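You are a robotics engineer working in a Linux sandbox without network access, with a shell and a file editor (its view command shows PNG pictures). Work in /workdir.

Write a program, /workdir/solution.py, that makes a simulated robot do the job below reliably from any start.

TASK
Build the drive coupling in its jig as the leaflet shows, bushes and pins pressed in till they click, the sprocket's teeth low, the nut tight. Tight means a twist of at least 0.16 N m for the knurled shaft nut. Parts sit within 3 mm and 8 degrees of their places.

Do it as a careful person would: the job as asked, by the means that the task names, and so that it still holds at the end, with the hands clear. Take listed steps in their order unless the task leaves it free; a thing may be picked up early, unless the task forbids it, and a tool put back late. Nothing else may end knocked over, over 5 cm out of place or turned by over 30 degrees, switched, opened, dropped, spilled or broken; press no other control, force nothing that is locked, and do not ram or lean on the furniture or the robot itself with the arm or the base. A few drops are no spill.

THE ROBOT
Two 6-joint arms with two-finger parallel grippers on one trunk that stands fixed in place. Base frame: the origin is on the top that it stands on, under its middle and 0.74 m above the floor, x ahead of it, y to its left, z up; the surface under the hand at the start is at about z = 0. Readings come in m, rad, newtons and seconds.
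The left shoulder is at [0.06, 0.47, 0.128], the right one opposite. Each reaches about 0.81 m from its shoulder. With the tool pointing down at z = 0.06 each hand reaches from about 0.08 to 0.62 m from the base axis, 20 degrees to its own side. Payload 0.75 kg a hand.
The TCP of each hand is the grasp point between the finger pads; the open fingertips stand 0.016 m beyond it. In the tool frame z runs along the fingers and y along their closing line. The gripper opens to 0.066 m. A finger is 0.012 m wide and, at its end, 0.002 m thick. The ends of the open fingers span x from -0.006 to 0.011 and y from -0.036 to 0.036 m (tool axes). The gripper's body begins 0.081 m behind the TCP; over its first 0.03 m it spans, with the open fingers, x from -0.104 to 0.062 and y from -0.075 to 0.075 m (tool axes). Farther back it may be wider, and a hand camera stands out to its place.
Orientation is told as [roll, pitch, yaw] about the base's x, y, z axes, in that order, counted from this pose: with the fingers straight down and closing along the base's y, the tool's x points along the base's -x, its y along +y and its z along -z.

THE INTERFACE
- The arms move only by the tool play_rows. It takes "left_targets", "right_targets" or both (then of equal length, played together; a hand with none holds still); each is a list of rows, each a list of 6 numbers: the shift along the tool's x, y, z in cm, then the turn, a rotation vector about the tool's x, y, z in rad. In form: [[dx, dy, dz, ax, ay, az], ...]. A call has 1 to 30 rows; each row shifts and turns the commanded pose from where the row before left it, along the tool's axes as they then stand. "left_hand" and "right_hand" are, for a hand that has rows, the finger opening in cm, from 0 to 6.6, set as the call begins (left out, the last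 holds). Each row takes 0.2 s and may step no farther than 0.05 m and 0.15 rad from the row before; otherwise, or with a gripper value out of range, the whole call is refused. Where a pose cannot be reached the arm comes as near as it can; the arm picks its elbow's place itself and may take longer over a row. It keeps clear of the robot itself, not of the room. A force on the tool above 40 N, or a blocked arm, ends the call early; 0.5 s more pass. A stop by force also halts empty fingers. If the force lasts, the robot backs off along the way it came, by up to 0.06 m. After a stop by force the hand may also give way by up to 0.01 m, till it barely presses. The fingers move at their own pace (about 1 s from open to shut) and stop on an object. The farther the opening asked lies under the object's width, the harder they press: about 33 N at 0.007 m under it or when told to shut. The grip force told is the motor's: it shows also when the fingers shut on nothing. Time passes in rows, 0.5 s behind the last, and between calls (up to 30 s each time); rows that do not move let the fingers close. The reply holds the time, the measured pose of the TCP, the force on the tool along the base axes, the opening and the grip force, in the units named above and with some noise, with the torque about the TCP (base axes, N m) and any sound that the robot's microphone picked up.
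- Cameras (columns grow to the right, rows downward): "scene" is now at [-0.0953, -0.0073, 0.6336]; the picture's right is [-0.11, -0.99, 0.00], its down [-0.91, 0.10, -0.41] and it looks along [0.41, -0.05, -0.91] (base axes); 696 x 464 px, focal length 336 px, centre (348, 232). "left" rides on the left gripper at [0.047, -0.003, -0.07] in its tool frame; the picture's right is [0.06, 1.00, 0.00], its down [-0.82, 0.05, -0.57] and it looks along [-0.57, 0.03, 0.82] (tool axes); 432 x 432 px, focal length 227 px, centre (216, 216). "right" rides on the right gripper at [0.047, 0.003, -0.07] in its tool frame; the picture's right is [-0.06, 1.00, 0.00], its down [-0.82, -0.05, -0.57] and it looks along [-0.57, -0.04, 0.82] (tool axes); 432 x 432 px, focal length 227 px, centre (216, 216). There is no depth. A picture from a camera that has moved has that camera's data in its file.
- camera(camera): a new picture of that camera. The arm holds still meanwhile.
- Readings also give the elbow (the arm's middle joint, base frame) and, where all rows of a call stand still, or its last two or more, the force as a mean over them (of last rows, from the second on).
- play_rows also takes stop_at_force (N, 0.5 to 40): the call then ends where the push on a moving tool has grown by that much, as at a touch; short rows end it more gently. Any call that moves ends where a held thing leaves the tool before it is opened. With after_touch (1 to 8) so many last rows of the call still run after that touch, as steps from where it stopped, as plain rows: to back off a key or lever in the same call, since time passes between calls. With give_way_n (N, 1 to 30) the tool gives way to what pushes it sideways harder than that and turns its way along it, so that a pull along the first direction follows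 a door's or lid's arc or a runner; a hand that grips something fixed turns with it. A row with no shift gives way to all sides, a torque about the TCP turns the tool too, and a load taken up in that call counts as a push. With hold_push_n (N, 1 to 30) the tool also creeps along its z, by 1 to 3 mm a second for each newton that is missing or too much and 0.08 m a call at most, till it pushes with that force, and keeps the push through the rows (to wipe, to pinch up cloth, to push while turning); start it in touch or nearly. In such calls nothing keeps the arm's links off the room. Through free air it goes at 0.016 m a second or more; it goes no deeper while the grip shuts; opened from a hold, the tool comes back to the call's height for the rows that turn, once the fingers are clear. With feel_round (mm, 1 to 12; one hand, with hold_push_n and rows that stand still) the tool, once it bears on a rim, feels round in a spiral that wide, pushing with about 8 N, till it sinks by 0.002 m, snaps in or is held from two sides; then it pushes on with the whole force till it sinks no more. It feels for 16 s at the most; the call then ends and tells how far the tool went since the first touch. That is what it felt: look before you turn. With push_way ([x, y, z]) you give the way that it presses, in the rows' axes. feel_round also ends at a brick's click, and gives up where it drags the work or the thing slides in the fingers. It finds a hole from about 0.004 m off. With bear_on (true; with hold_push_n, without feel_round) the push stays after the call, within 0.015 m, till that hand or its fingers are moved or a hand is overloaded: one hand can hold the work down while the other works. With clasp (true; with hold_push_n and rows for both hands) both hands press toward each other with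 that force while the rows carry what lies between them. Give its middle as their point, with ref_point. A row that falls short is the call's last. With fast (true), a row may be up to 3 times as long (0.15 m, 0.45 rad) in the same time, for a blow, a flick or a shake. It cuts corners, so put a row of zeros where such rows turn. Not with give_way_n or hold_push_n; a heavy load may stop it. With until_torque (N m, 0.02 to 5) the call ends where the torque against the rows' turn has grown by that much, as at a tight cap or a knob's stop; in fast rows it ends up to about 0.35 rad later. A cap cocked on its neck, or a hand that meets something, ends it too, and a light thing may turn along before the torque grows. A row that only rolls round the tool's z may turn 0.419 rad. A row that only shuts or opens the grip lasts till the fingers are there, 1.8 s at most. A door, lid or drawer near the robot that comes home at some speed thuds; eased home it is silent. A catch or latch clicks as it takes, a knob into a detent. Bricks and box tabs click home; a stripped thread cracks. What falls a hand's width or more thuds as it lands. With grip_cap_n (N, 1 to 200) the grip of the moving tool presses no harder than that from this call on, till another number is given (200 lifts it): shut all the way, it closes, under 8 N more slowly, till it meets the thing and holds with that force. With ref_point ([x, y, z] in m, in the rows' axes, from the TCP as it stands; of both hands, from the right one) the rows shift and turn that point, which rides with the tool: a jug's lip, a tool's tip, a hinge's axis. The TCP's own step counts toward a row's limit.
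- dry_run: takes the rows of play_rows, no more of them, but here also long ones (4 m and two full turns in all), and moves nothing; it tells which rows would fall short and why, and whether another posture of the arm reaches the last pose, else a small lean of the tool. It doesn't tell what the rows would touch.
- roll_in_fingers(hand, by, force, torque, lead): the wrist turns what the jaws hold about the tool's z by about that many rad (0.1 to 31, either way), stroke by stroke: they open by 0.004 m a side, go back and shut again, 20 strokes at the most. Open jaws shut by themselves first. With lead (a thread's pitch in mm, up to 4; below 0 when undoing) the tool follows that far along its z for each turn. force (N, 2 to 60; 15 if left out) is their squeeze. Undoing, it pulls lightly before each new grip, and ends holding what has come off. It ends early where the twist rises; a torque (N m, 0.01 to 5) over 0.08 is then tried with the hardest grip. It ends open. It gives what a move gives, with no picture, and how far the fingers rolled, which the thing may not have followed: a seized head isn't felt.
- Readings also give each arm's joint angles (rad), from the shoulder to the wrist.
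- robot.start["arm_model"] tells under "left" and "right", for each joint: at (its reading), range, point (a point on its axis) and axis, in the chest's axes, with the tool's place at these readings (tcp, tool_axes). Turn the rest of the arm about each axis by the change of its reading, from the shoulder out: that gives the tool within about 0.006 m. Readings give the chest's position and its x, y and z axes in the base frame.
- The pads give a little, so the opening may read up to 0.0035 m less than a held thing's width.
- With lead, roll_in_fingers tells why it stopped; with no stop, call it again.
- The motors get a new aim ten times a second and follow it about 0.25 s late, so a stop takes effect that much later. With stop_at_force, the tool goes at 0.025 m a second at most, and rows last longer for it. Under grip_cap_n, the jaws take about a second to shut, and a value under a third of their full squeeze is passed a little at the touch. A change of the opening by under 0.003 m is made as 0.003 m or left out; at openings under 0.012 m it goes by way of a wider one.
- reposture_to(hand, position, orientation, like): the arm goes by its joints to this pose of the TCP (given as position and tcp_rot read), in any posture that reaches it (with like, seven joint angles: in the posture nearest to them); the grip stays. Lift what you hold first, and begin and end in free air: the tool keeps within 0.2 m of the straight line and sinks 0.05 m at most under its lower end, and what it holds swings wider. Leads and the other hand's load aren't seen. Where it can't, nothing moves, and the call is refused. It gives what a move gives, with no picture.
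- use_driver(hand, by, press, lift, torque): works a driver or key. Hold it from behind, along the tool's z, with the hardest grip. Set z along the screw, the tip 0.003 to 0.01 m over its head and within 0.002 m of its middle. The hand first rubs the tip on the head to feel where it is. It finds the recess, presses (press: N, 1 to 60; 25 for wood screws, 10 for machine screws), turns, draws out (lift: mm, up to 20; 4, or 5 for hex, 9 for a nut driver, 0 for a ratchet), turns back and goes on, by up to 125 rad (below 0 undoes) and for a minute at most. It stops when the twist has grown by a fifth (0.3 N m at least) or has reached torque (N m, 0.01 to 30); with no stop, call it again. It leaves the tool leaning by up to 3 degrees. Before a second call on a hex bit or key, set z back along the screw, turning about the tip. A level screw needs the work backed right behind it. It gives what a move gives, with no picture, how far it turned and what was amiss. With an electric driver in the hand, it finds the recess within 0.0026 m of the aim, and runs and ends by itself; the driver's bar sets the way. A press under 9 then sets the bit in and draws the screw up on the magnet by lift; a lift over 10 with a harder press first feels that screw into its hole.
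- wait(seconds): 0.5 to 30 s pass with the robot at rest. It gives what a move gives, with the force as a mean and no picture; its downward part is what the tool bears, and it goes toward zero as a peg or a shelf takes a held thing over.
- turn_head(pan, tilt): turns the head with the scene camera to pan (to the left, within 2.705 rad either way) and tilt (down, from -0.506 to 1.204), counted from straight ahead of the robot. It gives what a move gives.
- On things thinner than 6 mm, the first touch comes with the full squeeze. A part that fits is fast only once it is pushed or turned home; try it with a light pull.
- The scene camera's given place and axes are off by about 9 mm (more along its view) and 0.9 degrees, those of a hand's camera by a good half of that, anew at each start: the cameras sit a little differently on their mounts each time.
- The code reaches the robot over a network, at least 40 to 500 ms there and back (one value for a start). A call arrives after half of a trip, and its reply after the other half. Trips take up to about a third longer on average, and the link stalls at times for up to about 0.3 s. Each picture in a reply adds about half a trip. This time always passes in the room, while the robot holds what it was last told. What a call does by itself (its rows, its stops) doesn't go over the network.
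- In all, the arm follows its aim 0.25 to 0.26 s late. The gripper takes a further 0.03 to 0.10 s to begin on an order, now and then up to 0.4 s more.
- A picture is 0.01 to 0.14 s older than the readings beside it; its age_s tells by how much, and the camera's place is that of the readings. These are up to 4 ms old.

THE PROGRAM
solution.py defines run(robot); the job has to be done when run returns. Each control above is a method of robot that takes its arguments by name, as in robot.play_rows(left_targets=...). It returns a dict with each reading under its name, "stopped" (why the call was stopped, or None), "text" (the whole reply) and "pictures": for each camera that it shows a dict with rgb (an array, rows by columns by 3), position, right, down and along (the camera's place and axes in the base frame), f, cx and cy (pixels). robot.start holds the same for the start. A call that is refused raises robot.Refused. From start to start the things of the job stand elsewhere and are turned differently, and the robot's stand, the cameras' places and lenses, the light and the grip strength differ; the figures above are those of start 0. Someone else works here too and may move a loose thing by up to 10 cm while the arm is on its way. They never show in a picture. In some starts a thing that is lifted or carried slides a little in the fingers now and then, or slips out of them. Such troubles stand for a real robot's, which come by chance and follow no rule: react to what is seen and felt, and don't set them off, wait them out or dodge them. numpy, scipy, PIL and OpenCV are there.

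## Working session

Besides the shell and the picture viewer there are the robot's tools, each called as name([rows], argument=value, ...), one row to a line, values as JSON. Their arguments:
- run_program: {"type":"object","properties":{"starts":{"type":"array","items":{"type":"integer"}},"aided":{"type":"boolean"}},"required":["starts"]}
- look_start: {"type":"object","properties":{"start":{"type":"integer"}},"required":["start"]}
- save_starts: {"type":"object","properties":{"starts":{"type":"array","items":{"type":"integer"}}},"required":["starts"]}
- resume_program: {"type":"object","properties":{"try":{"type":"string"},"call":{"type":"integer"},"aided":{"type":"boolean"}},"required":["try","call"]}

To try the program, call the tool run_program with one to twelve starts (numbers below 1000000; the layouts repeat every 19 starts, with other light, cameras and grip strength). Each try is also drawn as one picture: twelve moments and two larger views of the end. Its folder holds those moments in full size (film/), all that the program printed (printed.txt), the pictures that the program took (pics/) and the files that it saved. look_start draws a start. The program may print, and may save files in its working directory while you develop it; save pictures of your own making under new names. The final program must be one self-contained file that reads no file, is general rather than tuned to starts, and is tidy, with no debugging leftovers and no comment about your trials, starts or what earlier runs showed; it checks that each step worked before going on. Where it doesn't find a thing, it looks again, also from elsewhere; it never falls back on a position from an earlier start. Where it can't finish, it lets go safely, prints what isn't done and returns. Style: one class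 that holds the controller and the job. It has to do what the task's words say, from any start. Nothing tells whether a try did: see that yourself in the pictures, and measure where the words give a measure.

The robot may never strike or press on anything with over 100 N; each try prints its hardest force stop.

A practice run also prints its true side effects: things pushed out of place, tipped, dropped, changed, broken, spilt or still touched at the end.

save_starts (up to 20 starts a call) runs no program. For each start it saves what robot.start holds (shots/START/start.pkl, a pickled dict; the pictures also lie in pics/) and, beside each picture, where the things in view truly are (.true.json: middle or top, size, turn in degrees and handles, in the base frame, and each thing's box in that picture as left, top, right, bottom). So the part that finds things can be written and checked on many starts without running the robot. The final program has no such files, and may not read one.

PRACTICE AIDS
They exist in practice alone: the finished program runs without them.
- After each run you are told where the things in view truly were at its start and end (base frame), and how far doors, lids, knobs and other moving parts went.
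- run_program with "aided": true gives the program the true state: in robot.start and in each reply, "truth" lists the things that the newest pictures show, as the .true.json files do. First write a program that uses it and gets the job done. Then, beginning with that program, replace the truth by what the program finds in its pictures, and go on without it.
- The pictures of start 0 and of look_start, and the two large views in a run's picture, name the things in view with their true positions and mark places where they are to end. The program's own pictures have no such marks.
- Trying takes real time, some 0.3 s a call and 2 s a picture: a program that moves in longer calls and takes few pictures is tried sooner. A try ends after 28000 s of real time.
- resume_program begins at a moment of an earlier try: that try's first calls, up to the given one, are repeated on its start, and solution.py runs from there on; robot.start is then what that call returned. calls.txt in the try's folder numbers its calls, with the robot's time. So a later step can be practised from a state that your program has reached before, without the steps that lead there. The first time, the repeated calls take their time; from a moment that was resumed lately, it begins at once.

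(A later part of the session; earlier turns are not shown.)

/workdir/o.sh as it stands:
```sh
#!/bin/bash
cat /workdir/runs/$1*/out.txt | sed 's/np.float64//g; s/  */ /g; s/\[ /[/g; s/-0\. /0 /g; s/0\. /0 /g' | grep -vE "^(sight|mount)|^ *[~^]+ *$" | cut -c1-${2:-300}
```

```bash
cd /workdir; python3 tmp/sum.py 028_start1,028_start2,028_start3 170 | grep -v "out of reach" | uniq -c | cut -c5-200 | head -230
```

```text
  1 ===== 028_start1
  1 ## bush left cost 0.0 lean 0 [0.21 0.12] ov 0.75 cpu 0.5
  1   SEARCH bush 245 248 [([0.12, 0.35])]
  1 ## pin right cost 1.1 lean 30 [0.05 -0.11] ov 0.57 ('put', ([0
  1   HOME 571 True 11 (-0.5 1.2 1.1 F0,-7,8) (-0.5 1.3 1.1 F1,-5,7) (-0.5 1.3 1.1 F0,-5,10) (-0.5 1.3 1.1 F-0,-6,10) (-0.5 1.3 1.1 F1,-8,16) (-0.5 1.1 1.1 F0,4,4)
  1 ## sprocket right cost 0.3 lean 0 [0.19 -0.12] ov 0.93 cpu 0.3
  1   sink 760 4 (-0.7 -0.2 3.2 F5) (-0.8 -0.8 2.8 F6) (-0.7 -0.3 3.0 F0) (-0.8 -0.2 3.0 F7) w 0.0311 lean 0.1
  1   inspect 764 q 0.61 rise 3.6 [0 0.4 3. 1.1 -0.6 0 ]
  1   press 778 6:(2 2.9 F0) 12:(1 -0.6 F12) 0:(2 -0.8 F0) []
  1 ## nut right cost 1.3 lean 0 [0.05 -0.17] ov 0.85 cpu 0.1
  1   NUT n 72 base 0.12 [0 0 -0.01 0 -0.02 0.11 0.19 0.25] tip 6.9 Fz 14.6 hub yaw -3
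  1   The coupling is built and its nut is tight.
  1   last == 14 call 962
  1 ===== 028_start10
  1 ## bush left cost 0.0 lean 0 [0.16 0.24] ov 0.91 cpu 0.4
  1   held 204 q 0.57 [1.6 0 -0.6 -0.3 4.3 0.4]
  1 ## pin left cost 0.9 lean 22 [0.23 -0.12] ov 0.63 cpu 0.2
  1   HOME 495 True 8 (-1.3 1.0 2.0 F-2,1,-0) (-0.3 0.3 2.1 F2,-1,0) (-0.2 0.2 1.9 F1,-0,1) (0.1 -0.3 1.6 F-0,0,1) (0.4 -0.1 1.1 F-5,2,0) (-0.4 0.3 1.3 F-7,4,-2)
  1   SEARCH pin 529 540 [([0.44, 0.06])]
  1 ## nut left cost 1.3 lean 0 [0.2 -0.02] ov 0.91 cpu 0.1
  1   NUT n 76 base 0.14 [0.01 0.08 0.13 0.19 0.2 0.03 0.17 0.24] tip 1.8 Fz 14.3 hub yaw 1
  1   The coupling is built and its nut is tight.
  1   last == 14 call 928
  1 ===== 028_start11
  1 ## bush left cost 0.0 lean 0 [0.28 0.1 ] ov 0.87 cpu 1.0
  1   HOME 176 True 5 (0.6 -0.6 4.3 F1,-4,4) (-0.3 1.5 0.2 F1,-4,3) (-0.4 0.5 1.8 F-4,14,-2) (0.4 -1.5 1.7 F0,-0,2) (0.1 -0.3 1.7 F2,-6,1)
  1 ## bush left cost 0.1 lean 0 [0.33 0.36] ov 0.89 cpu 0.6
  1   measure 187 FAIL [0.33 0.36]
  1   Setback: the bush is not where it was.
  1 ## pin right cost 1.2 lean 30 [0.21 -0.3 ] ov 0.88 cpu 0.4
  1 ## pin right cost 1.1 lean 15 [0.35 -0.26] ov 0.88 ('put', ([0
  1   held 597 q 0.57 [-1. 1. 4.6 0 -6.7 1.2]
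  1 ## pin left cost 1.0 lean 30 [0.06 0.08] ov 0.85 cpu 0.1
  1   held 621 q 0.45 [-0.1 -0.2 -0.7 0 -0.1 -0.3]
  1 ## sprocket right cost 0.2 lean 0 [0.26 -0.42] ov 0.90 cpu 0.3
  1   sink 782 4 (-1.4 0.1 3.8 F4) (-1.3 0.2 3.5 F10) (-1.3 0.1 3.5 F10) (-1.2 0.4 3.5 F6) w 0.0308 lean 0.6
  1 ## nut right cost 1.3 lean 0 [0.34 -0.08] ov 0.90 cpu 0.1
  1   held 807 q 0.48 [0.4 0.3 -0.3 0.1 0.5 -0.6]
  1   NUT n 75 base 0.14 [-0.07 0.03 0.01 0.06 0.08 0.16 0.21 0.27] tip 1.6 Fz 17.8 hub yaw -1
  1   inspect 978 q 0.73 rise 2.4 [-0.4 -0.6 2.3 1.3 0.2 0 ]
  1   The coupling is built and its nut is tight.
  1   last == 14 call 978
  1 ===== 028_start14
  1 ## pin right cost 1.6 lean 30 [0.36 -0.06] ov 0.78 cpu 0.4
  1   measure 401 FAIL [0.36 -0.06]
  1   Setback: the pin is not where it was.
  1 ## pin left cost 0.8 lean 30 [0.22 -0.16] ov 0.81 cpu 0.2
  1   HOME 503 True 13 (0.1 -0.6 0.7 F-2,5,5) (0.4 -0.3 1.2 F-1,7,4) (0.3 -0.6 1.2 F-2,8,5) (0.2 -0.7 1.1 F-1,2,8) (-0.1 -1.3 1.1 F-3,12,4) (0.4 -0.6 1.0 F-0,0,2)
  1 ## pin right cost 1.2 lean 30 [0.36 -0.06] ov 0.79 cpu 4.0
  1   measure 550 FAIL [0.36 -0.06]
  1   Setback: the pin is not where it was.
 12   Setback: no pin is in sight.
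  1   Not fitted: 1 x pin, 1 x bearing, 1 x collar, 1 x sprocket, 1 x nut.
  1   last == 09 call 545
  1 ===== 028_start17
  1 ## upper hub left cost 0.0 lean 0 [0.39 0.46] ov 0.96 cpu 0.1
  1   held 306 q 0.79 [-0.3 0.2 4.3 -0.3 -0.3 4.2]
  1 ## pin left cost 0.8 lean 30 [0.3 -0.16] ov 0.79 cpu 0.1
  1   inspect 605 q 0.88 rise 7.4 [0.5 0.1 6.6 0.2 -1.1 0 ]
  1 ## sprocket left cost 0.9 lean 0 [0.06 -0.1 ] ov 0.91 cpu 0.2
  1   measure 749 q 0.52 [-4.9 5.6 3.5 0 ]
  1   measure 751 q 0.58 [-0.3 1.3 1.2 0 ]
  1   inspect 784 q 0.82 rise 4.4 [0 0.4 3.9 -0.9 -0.7 0 ]
  1   press 798 6:(4 2.1 F-0) 12:(2 -1.0 F14) 0:(1 -0.6 F1) []
  1   inspect 799 q 0.75 rise 3.7 [0.2 0.1 3.2 -0.9 -0.4 0 ]
  1   press 813 6:(1 3.0 F3) 12:(2 -1.1 F12) 0:(1 -0.9 F1) []
  1   inspect 814 q 0.73 rise 3.5 [-0.1 0.2 2.8 -0.8 -0.2 0 ]
  1   press 828 6:(3 1.9 F1) 12:(1 -1.1 F14) 0:(0 -1.0 F-1) []
  1 ## nut left cost 2.0 lean 0 [0.36 0 ] ov 0.91 cpu 0.1
  1   NUT n 75 base 0.15 [-0.04 -0.08 -0.02 0 0.04 0.11 0.19 0.24] tip 3.0 Fz 14.3 hub yaw -1
  1   inspect 1015 q 0.71 rise 2.4 [-0.1 -0.3 1.2 0 -0.5 0 ]
  1   The coupling is built and its nut is tight.
  1   last == 14 call 1015
  1 ===== 028_start18
  1 ## ring left cost 1.5 lean 0 [0.18 0.15] ov 0.96 cpu 0.3
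  1   [57 play_rows] stopped in row 5 (left hand): the held thing left the tool; the commanded pose is now the measured one
  1   Setback: the left arm was stopped: stopped in row 5 (left hand): the held thing left the tool; the commanded pose is now the measured one.
  1 ## ring left cost 1.5 lean 0 [0.17 0.14] ov 0.96 cpu 0.2
  1   [76 play_rows] stopped in row 5 (left hand): the held thing left the tool; the commanded pose is now the measured one
  1   Setback: the left arm was stopped: stopped in row 5 (left hand): the held thing left the tool; the commanded pose is now the measured one.
  1 ## bush left cost 0.0 lean 0 [0.26 0.36] ov 0.74 cpu 1.0
  1   measure 122 FAIL [0.25 0.36]
  1   Setback: the bush is not where it was.
  1 ## pin right cost 1.0 lean 30 [0.34 -0.33] ov 0.92 cpu 0.4
  1   sink 479 9 (0.7 0.9 13.2 F3) (0.7 1.0 12.9 F1) (0.8 1.0 12.7 F1) (0.8 1.2 12.1 F5) w 0.0155 lean 0.4
  1 ## pin left cost 1.0 lean 30 [0.15 0 ] ov 0.81 cpu 0.1
  1   [632 play_rows] stopped in row 5 (left hand): the held thing left the tool; the commanded pose is now the measured one
  1   Setback: the left arm was stopped: stopped in row 5 (left hand): the held thing left the tool; the commanded pose is now the measured one.
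  1 ## collar right cost 1.0 lean 15 [0.24 -0.13] ov 0.86 cpu 4.9
  1   held 753 q 0.87 [-0.5 0.1 -0.7 -0.1 -5.5 -0.7]
  1 ## nut left cost 2.0 lean 0 [0.47 0.07] ov 0.95 cpu 0.1
  1   NUT n 73 base 0.15 [0.02 -0.04 -0.04 -0.02 0.01 0.07 0.15 0.27] tip 7.3 Fz 20.4 hub yaw 4
  1   inspect 1011 q 0.81 rise 2.5 [0 -0.2 2. 0.7 -0.6 0 ]
  1   NUT n 9 base 0.16 [0 -0.08 0 -0.03 0.33 0.29 0.27 0.24] tip 4.1 Fz 15.7 hub yaw 3
  1   The coupling is built and its nut is tight.
  1   last == 14 call 1067
  1 ===== 028_start2
  1 ## bush left cost 0.0 lean 0 [0.05 0.28] ov 0.82 cpu 0.4
  1   SEARCH bush 233 236 [([0.09, 0.34])]
  1 ## bush left cost 0.4 lean 15 [0.09 0.34] ov 0.93 cpu 5.9
  1   held 254 q 0.64 [3.4 0 -0.9 0.1 7. -2. ]
  1 ## pin right cost 1.0 lean 30 [0.18 -0.12] ov 0.78 cpu 0.6
  1   hub 363 q 0.80 [-1.1 -0.3 -2.7 -0.1 0.5 0.5]
  1 ## sprocket right cost 0.1 lean 15 [0.1 -0.28] ov 0.91 cpu 0.2
  1   measure 675 q 0.53 [-3.5 -1.7 0.1 0 ]
  1   measure 677 q 0.56 [-0.4 0 0.9 0 ]
  1 ## nut left cost 1.3 lean 0 [0.16 -0.06] ov 0.93 cpu 0.1
  1   NUT n 76 base 0.14 [-0.02 -0.01 0 0 0.07 0.12 0.22 0.25] tip 2.8 Fz 14.2 hub yaw 3
  1   The coupling is built and its nut is tight.
  1   last == 14 call 912
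  1 ===== 028_start3
  1 ## ring left cost 1.2 lean 15 [0.11 0.19] ov 0.98 cpu 5.8
  1   measure 51 FAIL [0.12 0.19]
  1   Setback: the ring is not where it was.
  1 ## ring left cost 1.2 lean 15 [0.12 0.28] ov 0.97 cpu 5.6
  1   held 73 q 0.79 [1.2 -0.2 5.4 0.4 -0.2 -2.2]
  1 ## bush left cost 0.0 lean 0 [0.44 0.2 ] ov 0.69 ('put', ([0.2
  1   held 228 q 0.77 [3.8 0.2 2. -0.3 -0.2 1.4]
  1 ## pin left cost 0.8 lean 30 [0.21 -0.13] ov 0.88 cpu 0.4
  1   inspect 509 q 0.92 rise 7.1 [-0.2 -0.6 6.2 -0.4 -0.9 0 ]
  1 ## pin right cost 1.0 lean 0 [0.58 -0.41] ov 0.71 ('put', ([0.
  1   held 541 q 0.48 [1.4 0.3 -2.2 0 2.8 0.4]
  1 ## pin left cost 0.8 lean 30 [0.21 -0.13] ov 0.80 cpu 0.2
  1   Setback: no pin is in reach.
  1   Setback: no pin is in sight.
  1   Setback: no pin is in reach.
  2   Setback: no pin is in sight.
  1   SEARCH pin 774 812 [([0.51, -0.29])]
  1 ## sprocket right cost 0.2 lean 0 [0.3 -0.45] ov 0.90 cpu 0.2
  1   measure 959 FAIL [0.29 -0.45]
  1   Setback: the sprocket is not where it was.
  1 ## sprocket right cost 0.2 lean 0 [0.3 -0.45] ov 0.92 cpu 0.2
  1   measure 969 FAIL [0.29 -0.45]
  1   Setback: the sprocket is not where it was.
  1   SEARCH sprocket 974 1015 [([0.29, -0.45])]
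  1 ## sprocket right cost 0.2 lean 0 [0.29 -0.45] ov 0.87 cpu 0.2
  1   measure 1020 q 0.56 [-0.8 0.6 0.8 0 ]
  1   measure 1022 FAIL [0.29 -0.45]
  1   Setback: the sprocket is not where it was.
  1   SEARCH sprocket 1027 1068 [([0.29, -0.45])]
  1 ## sprocket right cost 0.2 lean 0 [0.29 -0.45] ov 0.88 cpu 0.2
  1   measure 1075 FAIL [0.29 -0.45]
  1   Setback: the sprocket is not where it was.
  1   SEARCH sprocket 1080 1125 [([0.29, -0.45])]
  1 ## sprocket right cost 0.2 lean 0 [0.29 -0.45] ov 0.89 cpu 0.2
  1   measure 1132 FAIL [0.29 -0.45]
  1   Setback: the sprocket is not where it was.
  1   SEARCH sprocket 1137 1177 [([0.29, -0.45])]
  1 ## sprocket right cost 0.2 lean 0 [0.29 -0.45] ov 0.88 cpu 0.2
  1   measure 1184 FAIL [0.29 -0.45]
  1   Setback: the sprocket is not where it was.
  1   SEARCH sprocket 1189 1230 [([0.29, -0.45])]
  1 ## sprocket right cost 0.2 lean 0 [0.29 -0.45] ov 0.88 cpu 0.1
  1   measure 1237 FAIL [0.29 -0.45]
  1   Setback: the sprocket is not where it was.
  1   SEARCH sprocket 1242 1282 [([0.29, -0.45])]
  1 ## sprocket right cost 0.2 lean 0 [0.29 -0.45] ov 0.87 cpu 0.2
  1   measure 1289 FAIL [0.29 -0.45]
  1   Setback: the sprocket is not where it was.
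  1   SEARCH sprocket 1294 1334 [([0.29, -0.45])]
  1 ## sprocket right cost 0.2 lean 0 [0.29 -0.45] ov 0.88 cpu 0.2
  1   measure 1339 q 0.58 [-0.7 0.5 0.6 0 ]
  1   measure 1341 FAIL [0.29 -0.45]
  1   Setback: the sprocket is not where it was.
  1   Not fitted: 1 x sprocket, 1 x nut.
  1   last == 12 call 951
```

```bash
cd /workdir; cat tmp/dev.py
```

```text
# ======================================================== development
import sys, pickle, os, json, time, traceback
np.set_printoptions(precision=2, suppress=True, linewidth=220)
def kd(nm): return {'lower coupling hub':'lower hub','upper coupling hub':'upper hub'}.get(nm,nm.split()[-1])
def tw(M): return to_twist(M)*([1e3]*3+[1/DEG]*3)
class Spy:
    def __init__(s, robot):
        s.r = robot; s.n = 0; s.start = robot.start; s.Refused = robot.Refused; s.truth = {}; s.t0 = time.time() + 1e9
    def __getattr__(s, name):
        def call(**k):
            if s.n > 1500 or False: raise RuntimeError('too long')
            r = getattr(s.r, name)(**k); s.n += 1
            if 'text' in r:
                extra = [l for l in r['text'].split('\n') if (l.split(':')[0] not in r or not l.startswith(('left_','right_','time'))) and not l.startswith(('chest','head pan','truth')) and 'allow a turn' not in l and not l.startswith('stops so far') and l.strip()]
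                if name != 'camera' and (extra or r.get('stopped')): print('   [%d %s]' % (s.n, name), ' '.join(extra)[:330])
            if name == 'camera': s.truth = r.get('truth', [])
            return r
        return call
class Dev(CouplingBuilder):
    def __init__(s, robot):
        sys.stdout = open('out.txt', 'w', buffering=1); os.makedirs('v', exist_ok=True)
        super().__init__(Spy(robot)); s.tag = ''
    def look(s, hand):
        v = super().look(hand); v.n = s.robot.n
        pickle.dump(dict(rgb=v.rgb.astype(np.uint8), pose=v.pose, f=v.f, c=v.centre, tool=s.tool(hand), width=s.width(hand), hand=hand, tag=s.tag,
                         hub=s.hub, truth=s.robot.truth, held=s.arms[hand].held and vars(s.arms[hand].held), fitted=[(tuple(a),b) for a,b in s.fitted]), open('v/%04d.pkl' % v.n, 'wb'))
        return v
    def add_sighting(s, hand, fit):
        print('sight', s.robot.n, hand, round(fit.quality, 2), tw(inverse(s.hub) @ fit.pose)); super().add_sighting(hand, fit)
    def find_mount(s, hand):
        m = s.arms[hand].mount; n = s.robot.n; super().find_mount(hand); print('mount', 2 / (s.robot.n - n), tw(inverse(m) @ s.arms[hand].mount))
    def save(s, name):
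        d = {k: v for k, v in vars(s).items() if k not in ('robot', 'reply', 'last_fit', 'head_poses')}
        d['fitted'] = [(STEPS.index(a), b) for a, b in s.fitted]
        pickle.dump((s.robot.n, d), open('st_%s.pkl' % name, 'wb')); print('==', name, 'call', s.robot.n)
    def load(s, path):
        s.robot.n, d = pickle.load(open('/workdir/runs/' + path, 'rb')); vars(s).update(d); s.fitted = [(STEPS[a], b) for a, b in s.fitted]
    def show(s, hand, tag, target=None):
        r = s.reply; T = s.tool(hand)
        print(tag, 'n', s.robot.n, 'tip', carry(T, PAD_TIP) * 1e3, '' if target is None else 'err %s' % np.r_[(carry(T, PAD_TIP) - carry(target, PAD_TIP)) * 1e3, tw(inverse(target) @ T)[3:]],
              'lag', (s.joints(hand) - s.arms[hand].aim - DROOP * s.torques(hand, s.joints(hand))).round(4) * 1e3, 'F', r[hand + '_wrist_force'], 'w', s.width(hand))
def resumed(robot):
    if len(robot.start.get('pictures', ())) < 3:
        robot.start = dict(robot.start, pictures=pickle.load(open('/workdir/shots/0/start.pkl', 'rb'))['pictures'])
    return robot

def P(*a): print('  ', *a)
def _note(s, name, kind, after):
    s.robot.fits.append((s.robot.n, name, kind, after)); pickle.dump(s.robot.fits, open('fits.pkl', 'wb'))
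def _diff(before, after, R=None):
    F = pose(before[:3, 3], R); return tw(inverse(F) @ after @ inverse(before) @ F).round(1)
def hook(f):
    name = f.__name__[1:]; base = getattr(CouplingBuilder, name)
    setattr(Dev, name, lambda s, *a, **k: f(s, lambda: base(s, *a, **k), *a, **k))
@hook
def _measure(s, go, hand, part):
    b = part.pose
    r = go()
    if r is None: P('measure', s.robot.n, 'FAIL', b[:2, 3]); return
    _note(s, 'measure', part.kind, part.pose); P('measure', s.robot.n, 'q %.2f' % r.quality, _diff(b, part.pose)[[0, 1, 2, 5]]); return r
@hook
def _check_held(s, go, hand, view):
    h = s.arms[hand].held; b = s.tool(hand) @ h.pose; r = go(); _note(s, 'held', h.kind, r.pose)
    P('held', s.robot.n, 'q %.2f' % r.quality, _diff(b, r.pose, s.tool(hand)[:3, :3])); return r
@hook
def _sight_hub(s, go, hand, view):
    b = s.hub; r = go(); _note(s, 'hub', None, s.last_fit.pose); P('hub', s.robot.n, 'q %.2f' % s.last_fit.quality, _diff(b, s.last_fit.pose)); return r
@hook
def _inspect(s, go, hand, step, at):
    r = go(); _note(s, 'inspect', step.kind, s.last_fit.pose); P('inspect', s.robot.n, 'q %.2f' % s.last_fit.quality, 'rise', r and round(r * 1e3, 1), _diff(s.seat(step, at), s.last_fit.pose)); return r
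Spy.fits = []
@hook
def _grip(s, go, hand, opening, **k):
    go()
    if s.reply[hand + '_grasp_force'] > 1: P('grip', s.robot.n, s.width(hand), s.reply[hand + '_grasp_force'], 'tip z %.1f' % (carry(s.tool(hand), PAD_TIP)[2] * 1e3))
def _foot(s, hand):
    d = (s.tool(hand) @ s.arms[hand].held.pose - s.seat_now)[:3, 3] * 1e3
    return '(%.1f %.1f %.1f F%.0f)' % (*d, s.reply[hand + '_wrist_force'][2])
@hook
def _play(s, go, hand, aims, **k):
    go()
    if s.trace is not None and s.arms[hand].held: s.trace.append(_foot(s, hand))
Dev.trace = None; Dev.pushes = []
def _traced(s, go, hand, seat, name):
    s.seat_now = seat; s.trace = []
    try: return go()
    finally: P(name, s.robot.n, len(s.trace), ' '.join(s.trace[-4:]), 'w', s.width(hand), 'lean %.1f' % (lean(s.tool(hand) @ s.arms[hand].held.pose, seat) / DEG) if s.arms[hand].held else ''); s.trace = None
@hook
def _feel_in(s, go, hand, step, seat): return _traced(s, go, hand, shift(z=(step.mouth - step.seat) * MM) @ seat, 'feel')
@hook
def _sink(s, go, hand, seat): return _traced(s, go, hand, seat, 'sink')
@hook
def _attempt(s, go, step):
    s.tag = step.kind; go(); s.save('%02d' % len(s.fitted))
@hook
def _fit(s, go, hand, step):
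    go()
@hook
def _search(s, go, kind):
    n = s.robot.n; go(); P('SEARCH', kind, n, s.robot.n, [p.pose[:2, 3] for p in s.candidates(kind)])
@hook
def _put_back(s, go, hand): P('PUT BACK', s.robot.n); go()
@hook
def _choose(s, go, step):
    t = time.process_time(); part, take, put = r = go()
    print('##', step.kind, take.hand, 'cost %.1f' % take.cost, 'lean %.0f' % (lean(take.tool, DOWN) / DEG), part.pose[:2, 3], 'ov %.2f' % part.overlap, ('put', put.tool[:2, 3]) if put else '', 'cpu %.1f' % (time.process_time() - t)); return r
@hook
def _push(s, go, hand, target, force):
    go(); d = (carry(s.tool(hand), PAD_TIP) - carry(target, PAD_TIP)) * 1e3
    s.pushes.append('%d:(%.0f %.1f F%.0f)' % (force, np.hypot(*d[:2]), d[2], s.reply[hand + '_wrist_force'][2]))
@hook
def _press(s, go, *a):
    s.pushes = []
    try: return go()
    finally: P('press', s.robot.n, ' '.join(s.pushes), s.sounds)

@hook
def _home_in(s, go, hand, target, point=PAD_TIP, gap=0.0, **k):
    s.home = (carry(target, point) + gap * UP, point, [])
    ok = False
    try: go(); ok = True
    finally:
        L = s.home[2]; s.home = None
        if not ok or L[-1][2] > 1: P('HOME', s.robot.n, ok, len(L), ' '.join('(%.1f %.1f %.1f F%.0f,%.0f,%.0f)' % tuple(l) for l in L[-6:]))
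Dev.home = None
_old_play = Dev.play
def _play2(s, hand, aims, **k):
    _old_play(s, hand, aims, **k)
    if s.home: s.home[2].append(np.r_[(carry(s.tool(hand), s.home[1]) - s.home[0]) * 1e3, s.reply[hand + '_wrist_force']])
Dev.play = _play2
@hook
def _run_down(s, go, hand, seat, to_go, torques):
    try: go()
    finally:
        m = np.median(torques[:30]); P('NUT n', len(torques), 'base %.2f' % m, (np.array(torques[-8:]) - m).round(2), 'tip %.1f' % ((carry(s.tool(hand), ROLL_TIP) - seat[:3, 3])[2] * 1e3), 'Fz', s.reply[hand + '_wrist_force'][2], 'hub yaw %.0f' % (heading(s.hub[:3, 0]) / DEG))
```

```bash
cd /workdir; python3 tmp/sum.py 028_start4,028_start6,028_start7,028_start9 170 | grep -v "out of reach" | uniq -c | cut -c5-200 | head -130; ./o.sh 028_start18 200 | grep -E "^##|hub|NUT" | cut -c1-90 | head -90
```

```text
  1 ===== 028_start4
  1 ## bush left cost 0.0 lean 0 [0.23 0.05] ov 0.81 cpu 0.6
  1   HOME 230 True 4 (-0.1 0.0 4.4 F0,-0,3) (0.9 -0.8 4.3 F-6,8,-0) (0.8 -0.6 4.3 F-2,6,1) (0.7 -1.1 4.2 F2,-2,1)
  1 ## pin right cost 1.0 lean 30 [0.4 -0.33] ov 0.73 cpu 0.5
  1   HOME 347 True 5 (0.4 -1.7 3.3 F15,12,-2) (1.4 0.3 4.1 F3,3,1) (0.2 -0.1 3.9 F-1,-2,2) (0.4 0.4 3.8 F-4,-4,-0) (-0.5 -0.7 3.5 F-7,-6,-2)
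  1   feel 352 11 (-0.5 0.1 4.6 F0) (-0.2 0.3 4.3 F-2) (-0.9 0.4 3.5 F-1) (1.0 1.4 2.1 F1) w 0.0156 lean 0.9
  1 ## collar right cost 1.0 lean 15 [0.22 -0.28] ov 0.85 cpu 4.8
  1   held 669 q 0.76 [-1. -0.2 0 -0.1 -4.2 -0.7]
  1 ## sprocket left cost 0.2 lean 0 [0.16 -0.02] ov 0.90 cpu 0.2
  1   sink 758 4 (0.6 0.1 2.6 F2) (0.9 0.0 2.4 F9) (0.8 -0.1 2.4 F8) (0.6 -0.3 2.3 F13) w 0.0307 lean 0.6
  1   inspect 762 q 0.42 rise 3.4 [-0.1 0.8 2.8 0.1 0.1 0 ]
  1   press 772 6:(1 2.9 F3) 12:(2 -0.6 F14) 0:(0 -0.6 F3) []
  1   inspect 773 q 0.65 rise 3.7 [-0.7 1.6 3.2 -1.1 -0.5 0 ]
  1   press 785 6:(2 1.6 F0) 12:(2 -0.6 F15) 0:(1 -0.4 F4) []
  1   inspect 786 q 0.61 rise 2.9 [-0.6 1.5 2. -0.7 -0.3 0 ]
  1   press 797 6:(2 1.7 F1) 12:(1 -0.7 F15) 0:(0 -0.6 F1) []
  1 ## nut left cost 1.5 lean 0 [0.25 -0.05] ov 0.94 cpu 0.1
  1   NUT n 76 base 0.14 [-0.01 -0.01 0.01 0.03 0.1 0.18 0.22 0.29] tip 2.7 Fz 15.8 hub yaw -0
  1   The coupling is built and its nut is tight.
  1   last == 14 call 986
  1 ===== 028_start6
  1 ## upper hub left cost 0.0 lean 0 [0.09 0.12] ov 0.97 cpu 0.2
  1   held 322 q 0.14 [-27.3 1.1 -11.6 0.2 -45.1 0.4]
  1   held 324 q 0.16 [-22.9 -0.6 -8.8 0.3 -41.9 -0.5]
  1   HOME 336 False 11 (-0.3 -0.7 26.7 F-2,12,-7) (-0.1 -0.7 26.6 F-1,4,-0) (-0.3 -0.9 26.5 F-3,14,-4) (-0.3 -1.0 26.4 F-3,15,-3) (-0.7 -1.6 26.1 F0,-1,4) (-0.7 -1.6 26.1 F-1,
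  1   feel 336 12 (-0.3 -0.9 29.0 F-4) (-0.3 -1.0 28.9 F-3) (-0.7 -1.6 28.6 F4) (-0.7 -1.6 28.6 F2) w 0.0152 lean 2.6
  1   Setback: the hand is held up.
  1   PUT BACK 337
  1   held 339 q 0.20 [-20.4 -0.5 -8.1 -0.3 -41.1 -0.8]
  1 ## upper hub left cost 0.0 lean 0 [0.2 0.21] ov 0.97 cpu 0.2
  1   measure 349 FAIL [0.2 0.21]
  1   Setback: the upper hub is not where it was.
  1 ## pin left cost 1.0 lean 30 [0.26 0.05] ov 0.79 cpu 0.6
  1   sink 451 4 (0.1 -1.0 22.6 F5) (0.1 -1.7 22.6 F10) (0.3 -1.6 22.4 F9) (0.1 -2.3 22.3 F12) w 0.0155 lean 1.1
  1   sink 471 4 (0.6 -1.0 22.3 F7) (0.4 -1.5 22.2 F8) (0.3 -2.6 22.2 F8) (0.4 -3.3 22.2 F11) w 0.0155 lean 0.9
  1 ## pin right cost 0.8 lean 0 [0.33 -0.41] ov 0.88 ('put', ([0.
  1   held 531 q 0.54 [-0.4 0.6 -2.1 0 4.3 0.4]
  1 ## pin right cost 0.8 lean 17 [-0.12 -0.11] ov 0.77 ('put', ([
  1   HOME 612 True 11 (-0.1 0.4 1.8 F2,-4,2) (-0.2 0.3 1.3 F1,-3,7) (-0.3 0.4 1.3 F1,-2,8) (-0.4 0.3 1.2 F3,-8,9) (-0.4 0.4 1.2 F2,-9,12) (-0.3 0.3 1.2 F-0,-1,6)
  1 ## sprocket right cost 0.2 lean 0 [-0.06 -0.23] ov 0.93 cpu 0.
  1   sink 874 4 (-0.4 -0.6 4.0 F4) (-0.1 0.0 3.2 F10) (-0.1 0.1 3.1 F12) (-0.1 0.2 3.0 F17) w 0.0307 lean 0.6
  1   inspect 878 q 0.79 rise 4.5 [0.1 -0.9 4. 1.2 -0.4 0 ]
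  1   press 889 6:(2 1.4 F1) 12:(2 -0.7 F15) 0:(1 -0.4 F-0) []
  1 ## nut right cost 1.3 lean 0 [0.15 -0.19] ov 0.91 cpu 0.1
  1   NUT n 72 base 0.15 [0.02 0.05 -0.01 -0.01 0.04 0.1 0.16 0.28] tip 7.7 Fz 17.2 hub yaw -4
  1   The coupling is built and its nut is tight.
  1   last == 14 call 1067
  1 ===== 028_start7
  1 ## upper hub left cost 0.0 lean 0 [0.54 0.37] ov 0.95 cpu 0.1
  1   measure 311 q 0.96 [-16.2 -5.8 0.3 9.7]
  1 ## pin right cost 1.0 lean 30 [0.48 -0.05] ov 0.80 ('put', ([0
  1   held 535 q 0.51 [0.1 0 -5.1 0 5. -1.2]
  1 ## bearing left cost 2.4 lean 15 [0.37 -0.08] ov 0.91 cpu 5.3
  1   SEARCH collar 646 683 [([0.52, -0.11])]
  1 ## collar right cost 1.2 lean 15 [0.52 -0.11] ov 0.94 cpu 5.0
  1   HOME 702 True 10 (1.3 0.6 6.8 F-2,-2,2) (-0.4 -0.0 2.0 F-5,-6,2) (-0.0 0.0 1.7 F-10,-9,2) (0.2 0.3 1.7 F-9,-8,1) (0.2 0.7 1.9 F-2,-1,7) (0.2 0.5 1.9 F5,4,5)
  1 ## sprocket left cost 0.2 lean 0 [0.2 -0.02] ov 0.88 cpu 0.2
  1   sink 784 4 (-0.1 -0.1 3.2 F5) (-0.1 -0.1 3.1 F11) (-0.2 0.1 3.0 F8) (-0.1 0.1 3.0 F10) w 0.0313 lean 0.6
  1 ## nut left cost 1.3 lean 0 [0.2 -0.02] ov 0.91 cpu 0.1
  1   NUT n 76 base 0.15 [0.03 0.02 0.08 0.09 -0.01 0.13 0.19 0.26] tip 2.1 Fz 12.9 hub yaw 2
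  1   inspect 992 q 0.85 rise 2.3 [-1.1 -0.2 1.8 0.1 -0.8 0 ]
  1   The coupling is built and its nut is tight.
  1   last == 14 call 992
  1 ===== 028_start9
  1 ## collar left cost 2.7 lean 0 [0.46 0.06] ov 0.89 cpu 0.2
  1   HOME 673 False 6 (1.9 -4.3 30.0 F1,2,17) (0.4 -5.4 28.7 F-4,7,20) (-0.4 -3.9 28.1 F-3,5,20) (0.3 -5.5 28.6 F3,-2,25) (4.0 -3.4 32.0 F-10,9,3) (2.5 -2.2 31.2 F-10,10,4)
  1   Setback: the hand is held up.
  1 ## sprocket right cost 0.2 lean 0 [0.43 -0.41] ov 0.89 ('put',
  1   measure 726 FAIL [0.43 -0.41]
  1   Setback: the sprocket is not where it was.
  1 ## sprocket left cost 0.2 lean 0 [0.2 -0.02] ov 0.91 cpu 0.2
  1   sink 784 4 (0.0 0.5 3.3 F4) (0.0 0.4 3.2 F9) (-0.0 0.5 2.9 F12) (-0.1 0.4 2.8 F10) w 0.0307 lean 0.4
  1 ## nut left cost 1.3 lean 0 [0.2 -0.02] ov 0.93 cpu 0.1
  1   NUT n 77 base 0.15 [0.04 0.12 0.04 0.05 0.13 0.19 0.21 0.26] tip 0.9 Fz 9.7 hub yaw 2
  1   The coupling is built and its nut is tight.
  1   last == 14 call 1009
## ring left cost 1.5 lean 0 [0.18 0.15] ov 0.96 cpu 0.3
## ring left cost 1.5 lean 0 [0.17 0.14] ov 0.96 cpu 0.2
## ring left cost 1.5 lean 0 [0.18 0.14] ov 0.95 cpu 0.2
 hub 99 q 0.93 [0.3 -0.2 -0.4 -0.1 0 0 ]
 hub 115 q 0.96 [0.3 -0.3 -0.3 -0.1 0 0 ]
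## bush left cost 0.0 lean 0 [0.26 0.36] ov 0.74 cpu 1.0
## bush left cost 0.0 lean 0 [0.32 0.3 ] ov 0.75 cpu 1.0
 hub 143 q 0.93 [0.2 -0.6 0.1 0 0.1 0 ]
 hub 162 q 0.89 [-0.3 0.1 -0.5 -0.1 -0.1 0 ]
## bush left cost 0.0 lean 0 [0.42 0.16] ov 0.69 cpu 0.8
 hub 192 q 0.89 [-0.4 0.2 -0.4 -0.5 -0.3 0.2]
 hub 217 q 0.86 [-0.7 0.4 -0.6 -0.5 -0.2 -0.1]
## bush left cost 0.0 lean 0 [0.21 0.29] ov 0.78 cpu 0.5
 hub 251 q 0.82 [-0.4 0.2 0.7 -0.1 0.2 0.2]
 hub 269 q 0.83 [-0.5 0.2 -0.2 -0.2 0.2 0.8]
## bush left cost 0.0 lean 0 [0.09 0.16] ov 0.78 cpu 0.3
 hub 299 q 0.76 [-0.2 0.5 -0.2 -0.3 0 0.2]
 hub 321 q 0.74 [-0.6 0.5 -0.3 -0.2 0 0.1]
## upper hub left cost 0.0 lean 0 [0.51 0.38] ov 0.95 cpu 0.1
## pin left cost 0.9 lean 30 [0.06 -0.13] ov 0.76 cpu 0.5
 hub 397 q 0.88 [-0.8 0.8 -0.2 -0.2 0.1 0.1]
 hub 419 q 0.84 [-0.3 0.4 -0.5 -0.2 0 1.1]
## pin right cost 1.0 lean 30 [0.34 -0.33] ov 0.92 cpu 0.4
 hub 454 q 0.86 [-0.4 0.1 -0.1 0 0.1 0.2]
 hub 485 q 0.83 [0.9 0.3 -0.4 0 0 2.3]
 hub 515 q 0.84 [0.5 0.4 -0.5 -0.1 0.1 -0.9]
## pin right cost 1.9 lean 30 [0.38 -0.22] ov 0.79 cpu 0.2
 hub 553 q 0.83 [0.4 0.7 -0.3 -0.1 0.1 0.4]
 hub 575 q 0.81 [0.6 0.6 0 -0.1 0.1 0.5]
## pin left cost 1.3 lean 15 [0.46 0 ] ov 0.84 ('put', array([0.16, 0.03])) cpu 4.5
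## pin left cost 1.0 lean 30 [0.15 0 ] ov 0.81 cpu 0.1
## pin left cost 1.0 lean 30 [0.16 0.01] ov 0.77 cpu 0.1
 hub 656 q 0.86 [0.7 0.7 -0.2 -0.1 0 -0.4]
 hub 677 q 0.78 [0.6 0 -0.3 -0.1 0 -1.4]
## bearing right cost 1.3 lean 15 [0.57 -0.27] ov 0.91 cpu 4.7
 hub 709 q 0.88 [0.7 -0.3 -0.4 -0.1 0 0.3]
 hub 735 q 0.94 [0.9 -0.2 -0.4 -0.1 0.2 0.2]
## collar right cost 1.0 lean 15 [0.24 -0.13] ov 0.86 cpu 4.9
 hub 755 q 0.84 [0.9 -0.1 -0.5 0.1 0.1 0 ]
 hub 781 q 0.82 [0.8 -0.1 -0.7 0.1 0.2 0.4]
## sprocket left cost 0.6 lean 0 [0.17 -0.08] ov 0.86 cpu 0.2
 hub 805 q 0.78 [0.5 0.2 -0.3 -0.1 0 0 ]
 hub 823 q 0.96 [0.6 -0.4 -0.3 -0.1 0 -0.1]
## nut left cost 2.0 lean 0 [0.47 0.07] ov 0.95 cpu 0.1
 hub 843 q 0.84 [0.9 -0.3 -0.5 -0.3 -0.3 -0.1]
 NUT n 73 base 0.15 [0.02 -0.04 -0.04 -0.02 0.01 0.07 0.15 0.27] tip 7.3 Fz 20.4 hub yaw 4
 hub 1011 q 0.88 [0.4 0.3 -0.5 0.2 -0.3 -1.5]
 hub 1014 q 0.72 [0.5 0.1 -0.4 -0.2 -0.2 0.1]
 NUT n 9 base 0.16 [0 -0.08 0 -0.03 0.33 0.29 0.27 0.24] tip 4.1 Fz 15.7 hub yaw 3
 hub 1067 q 0.87 [-0.8 0.5 -0.6 -0.1 -0.1 -24.2]
```

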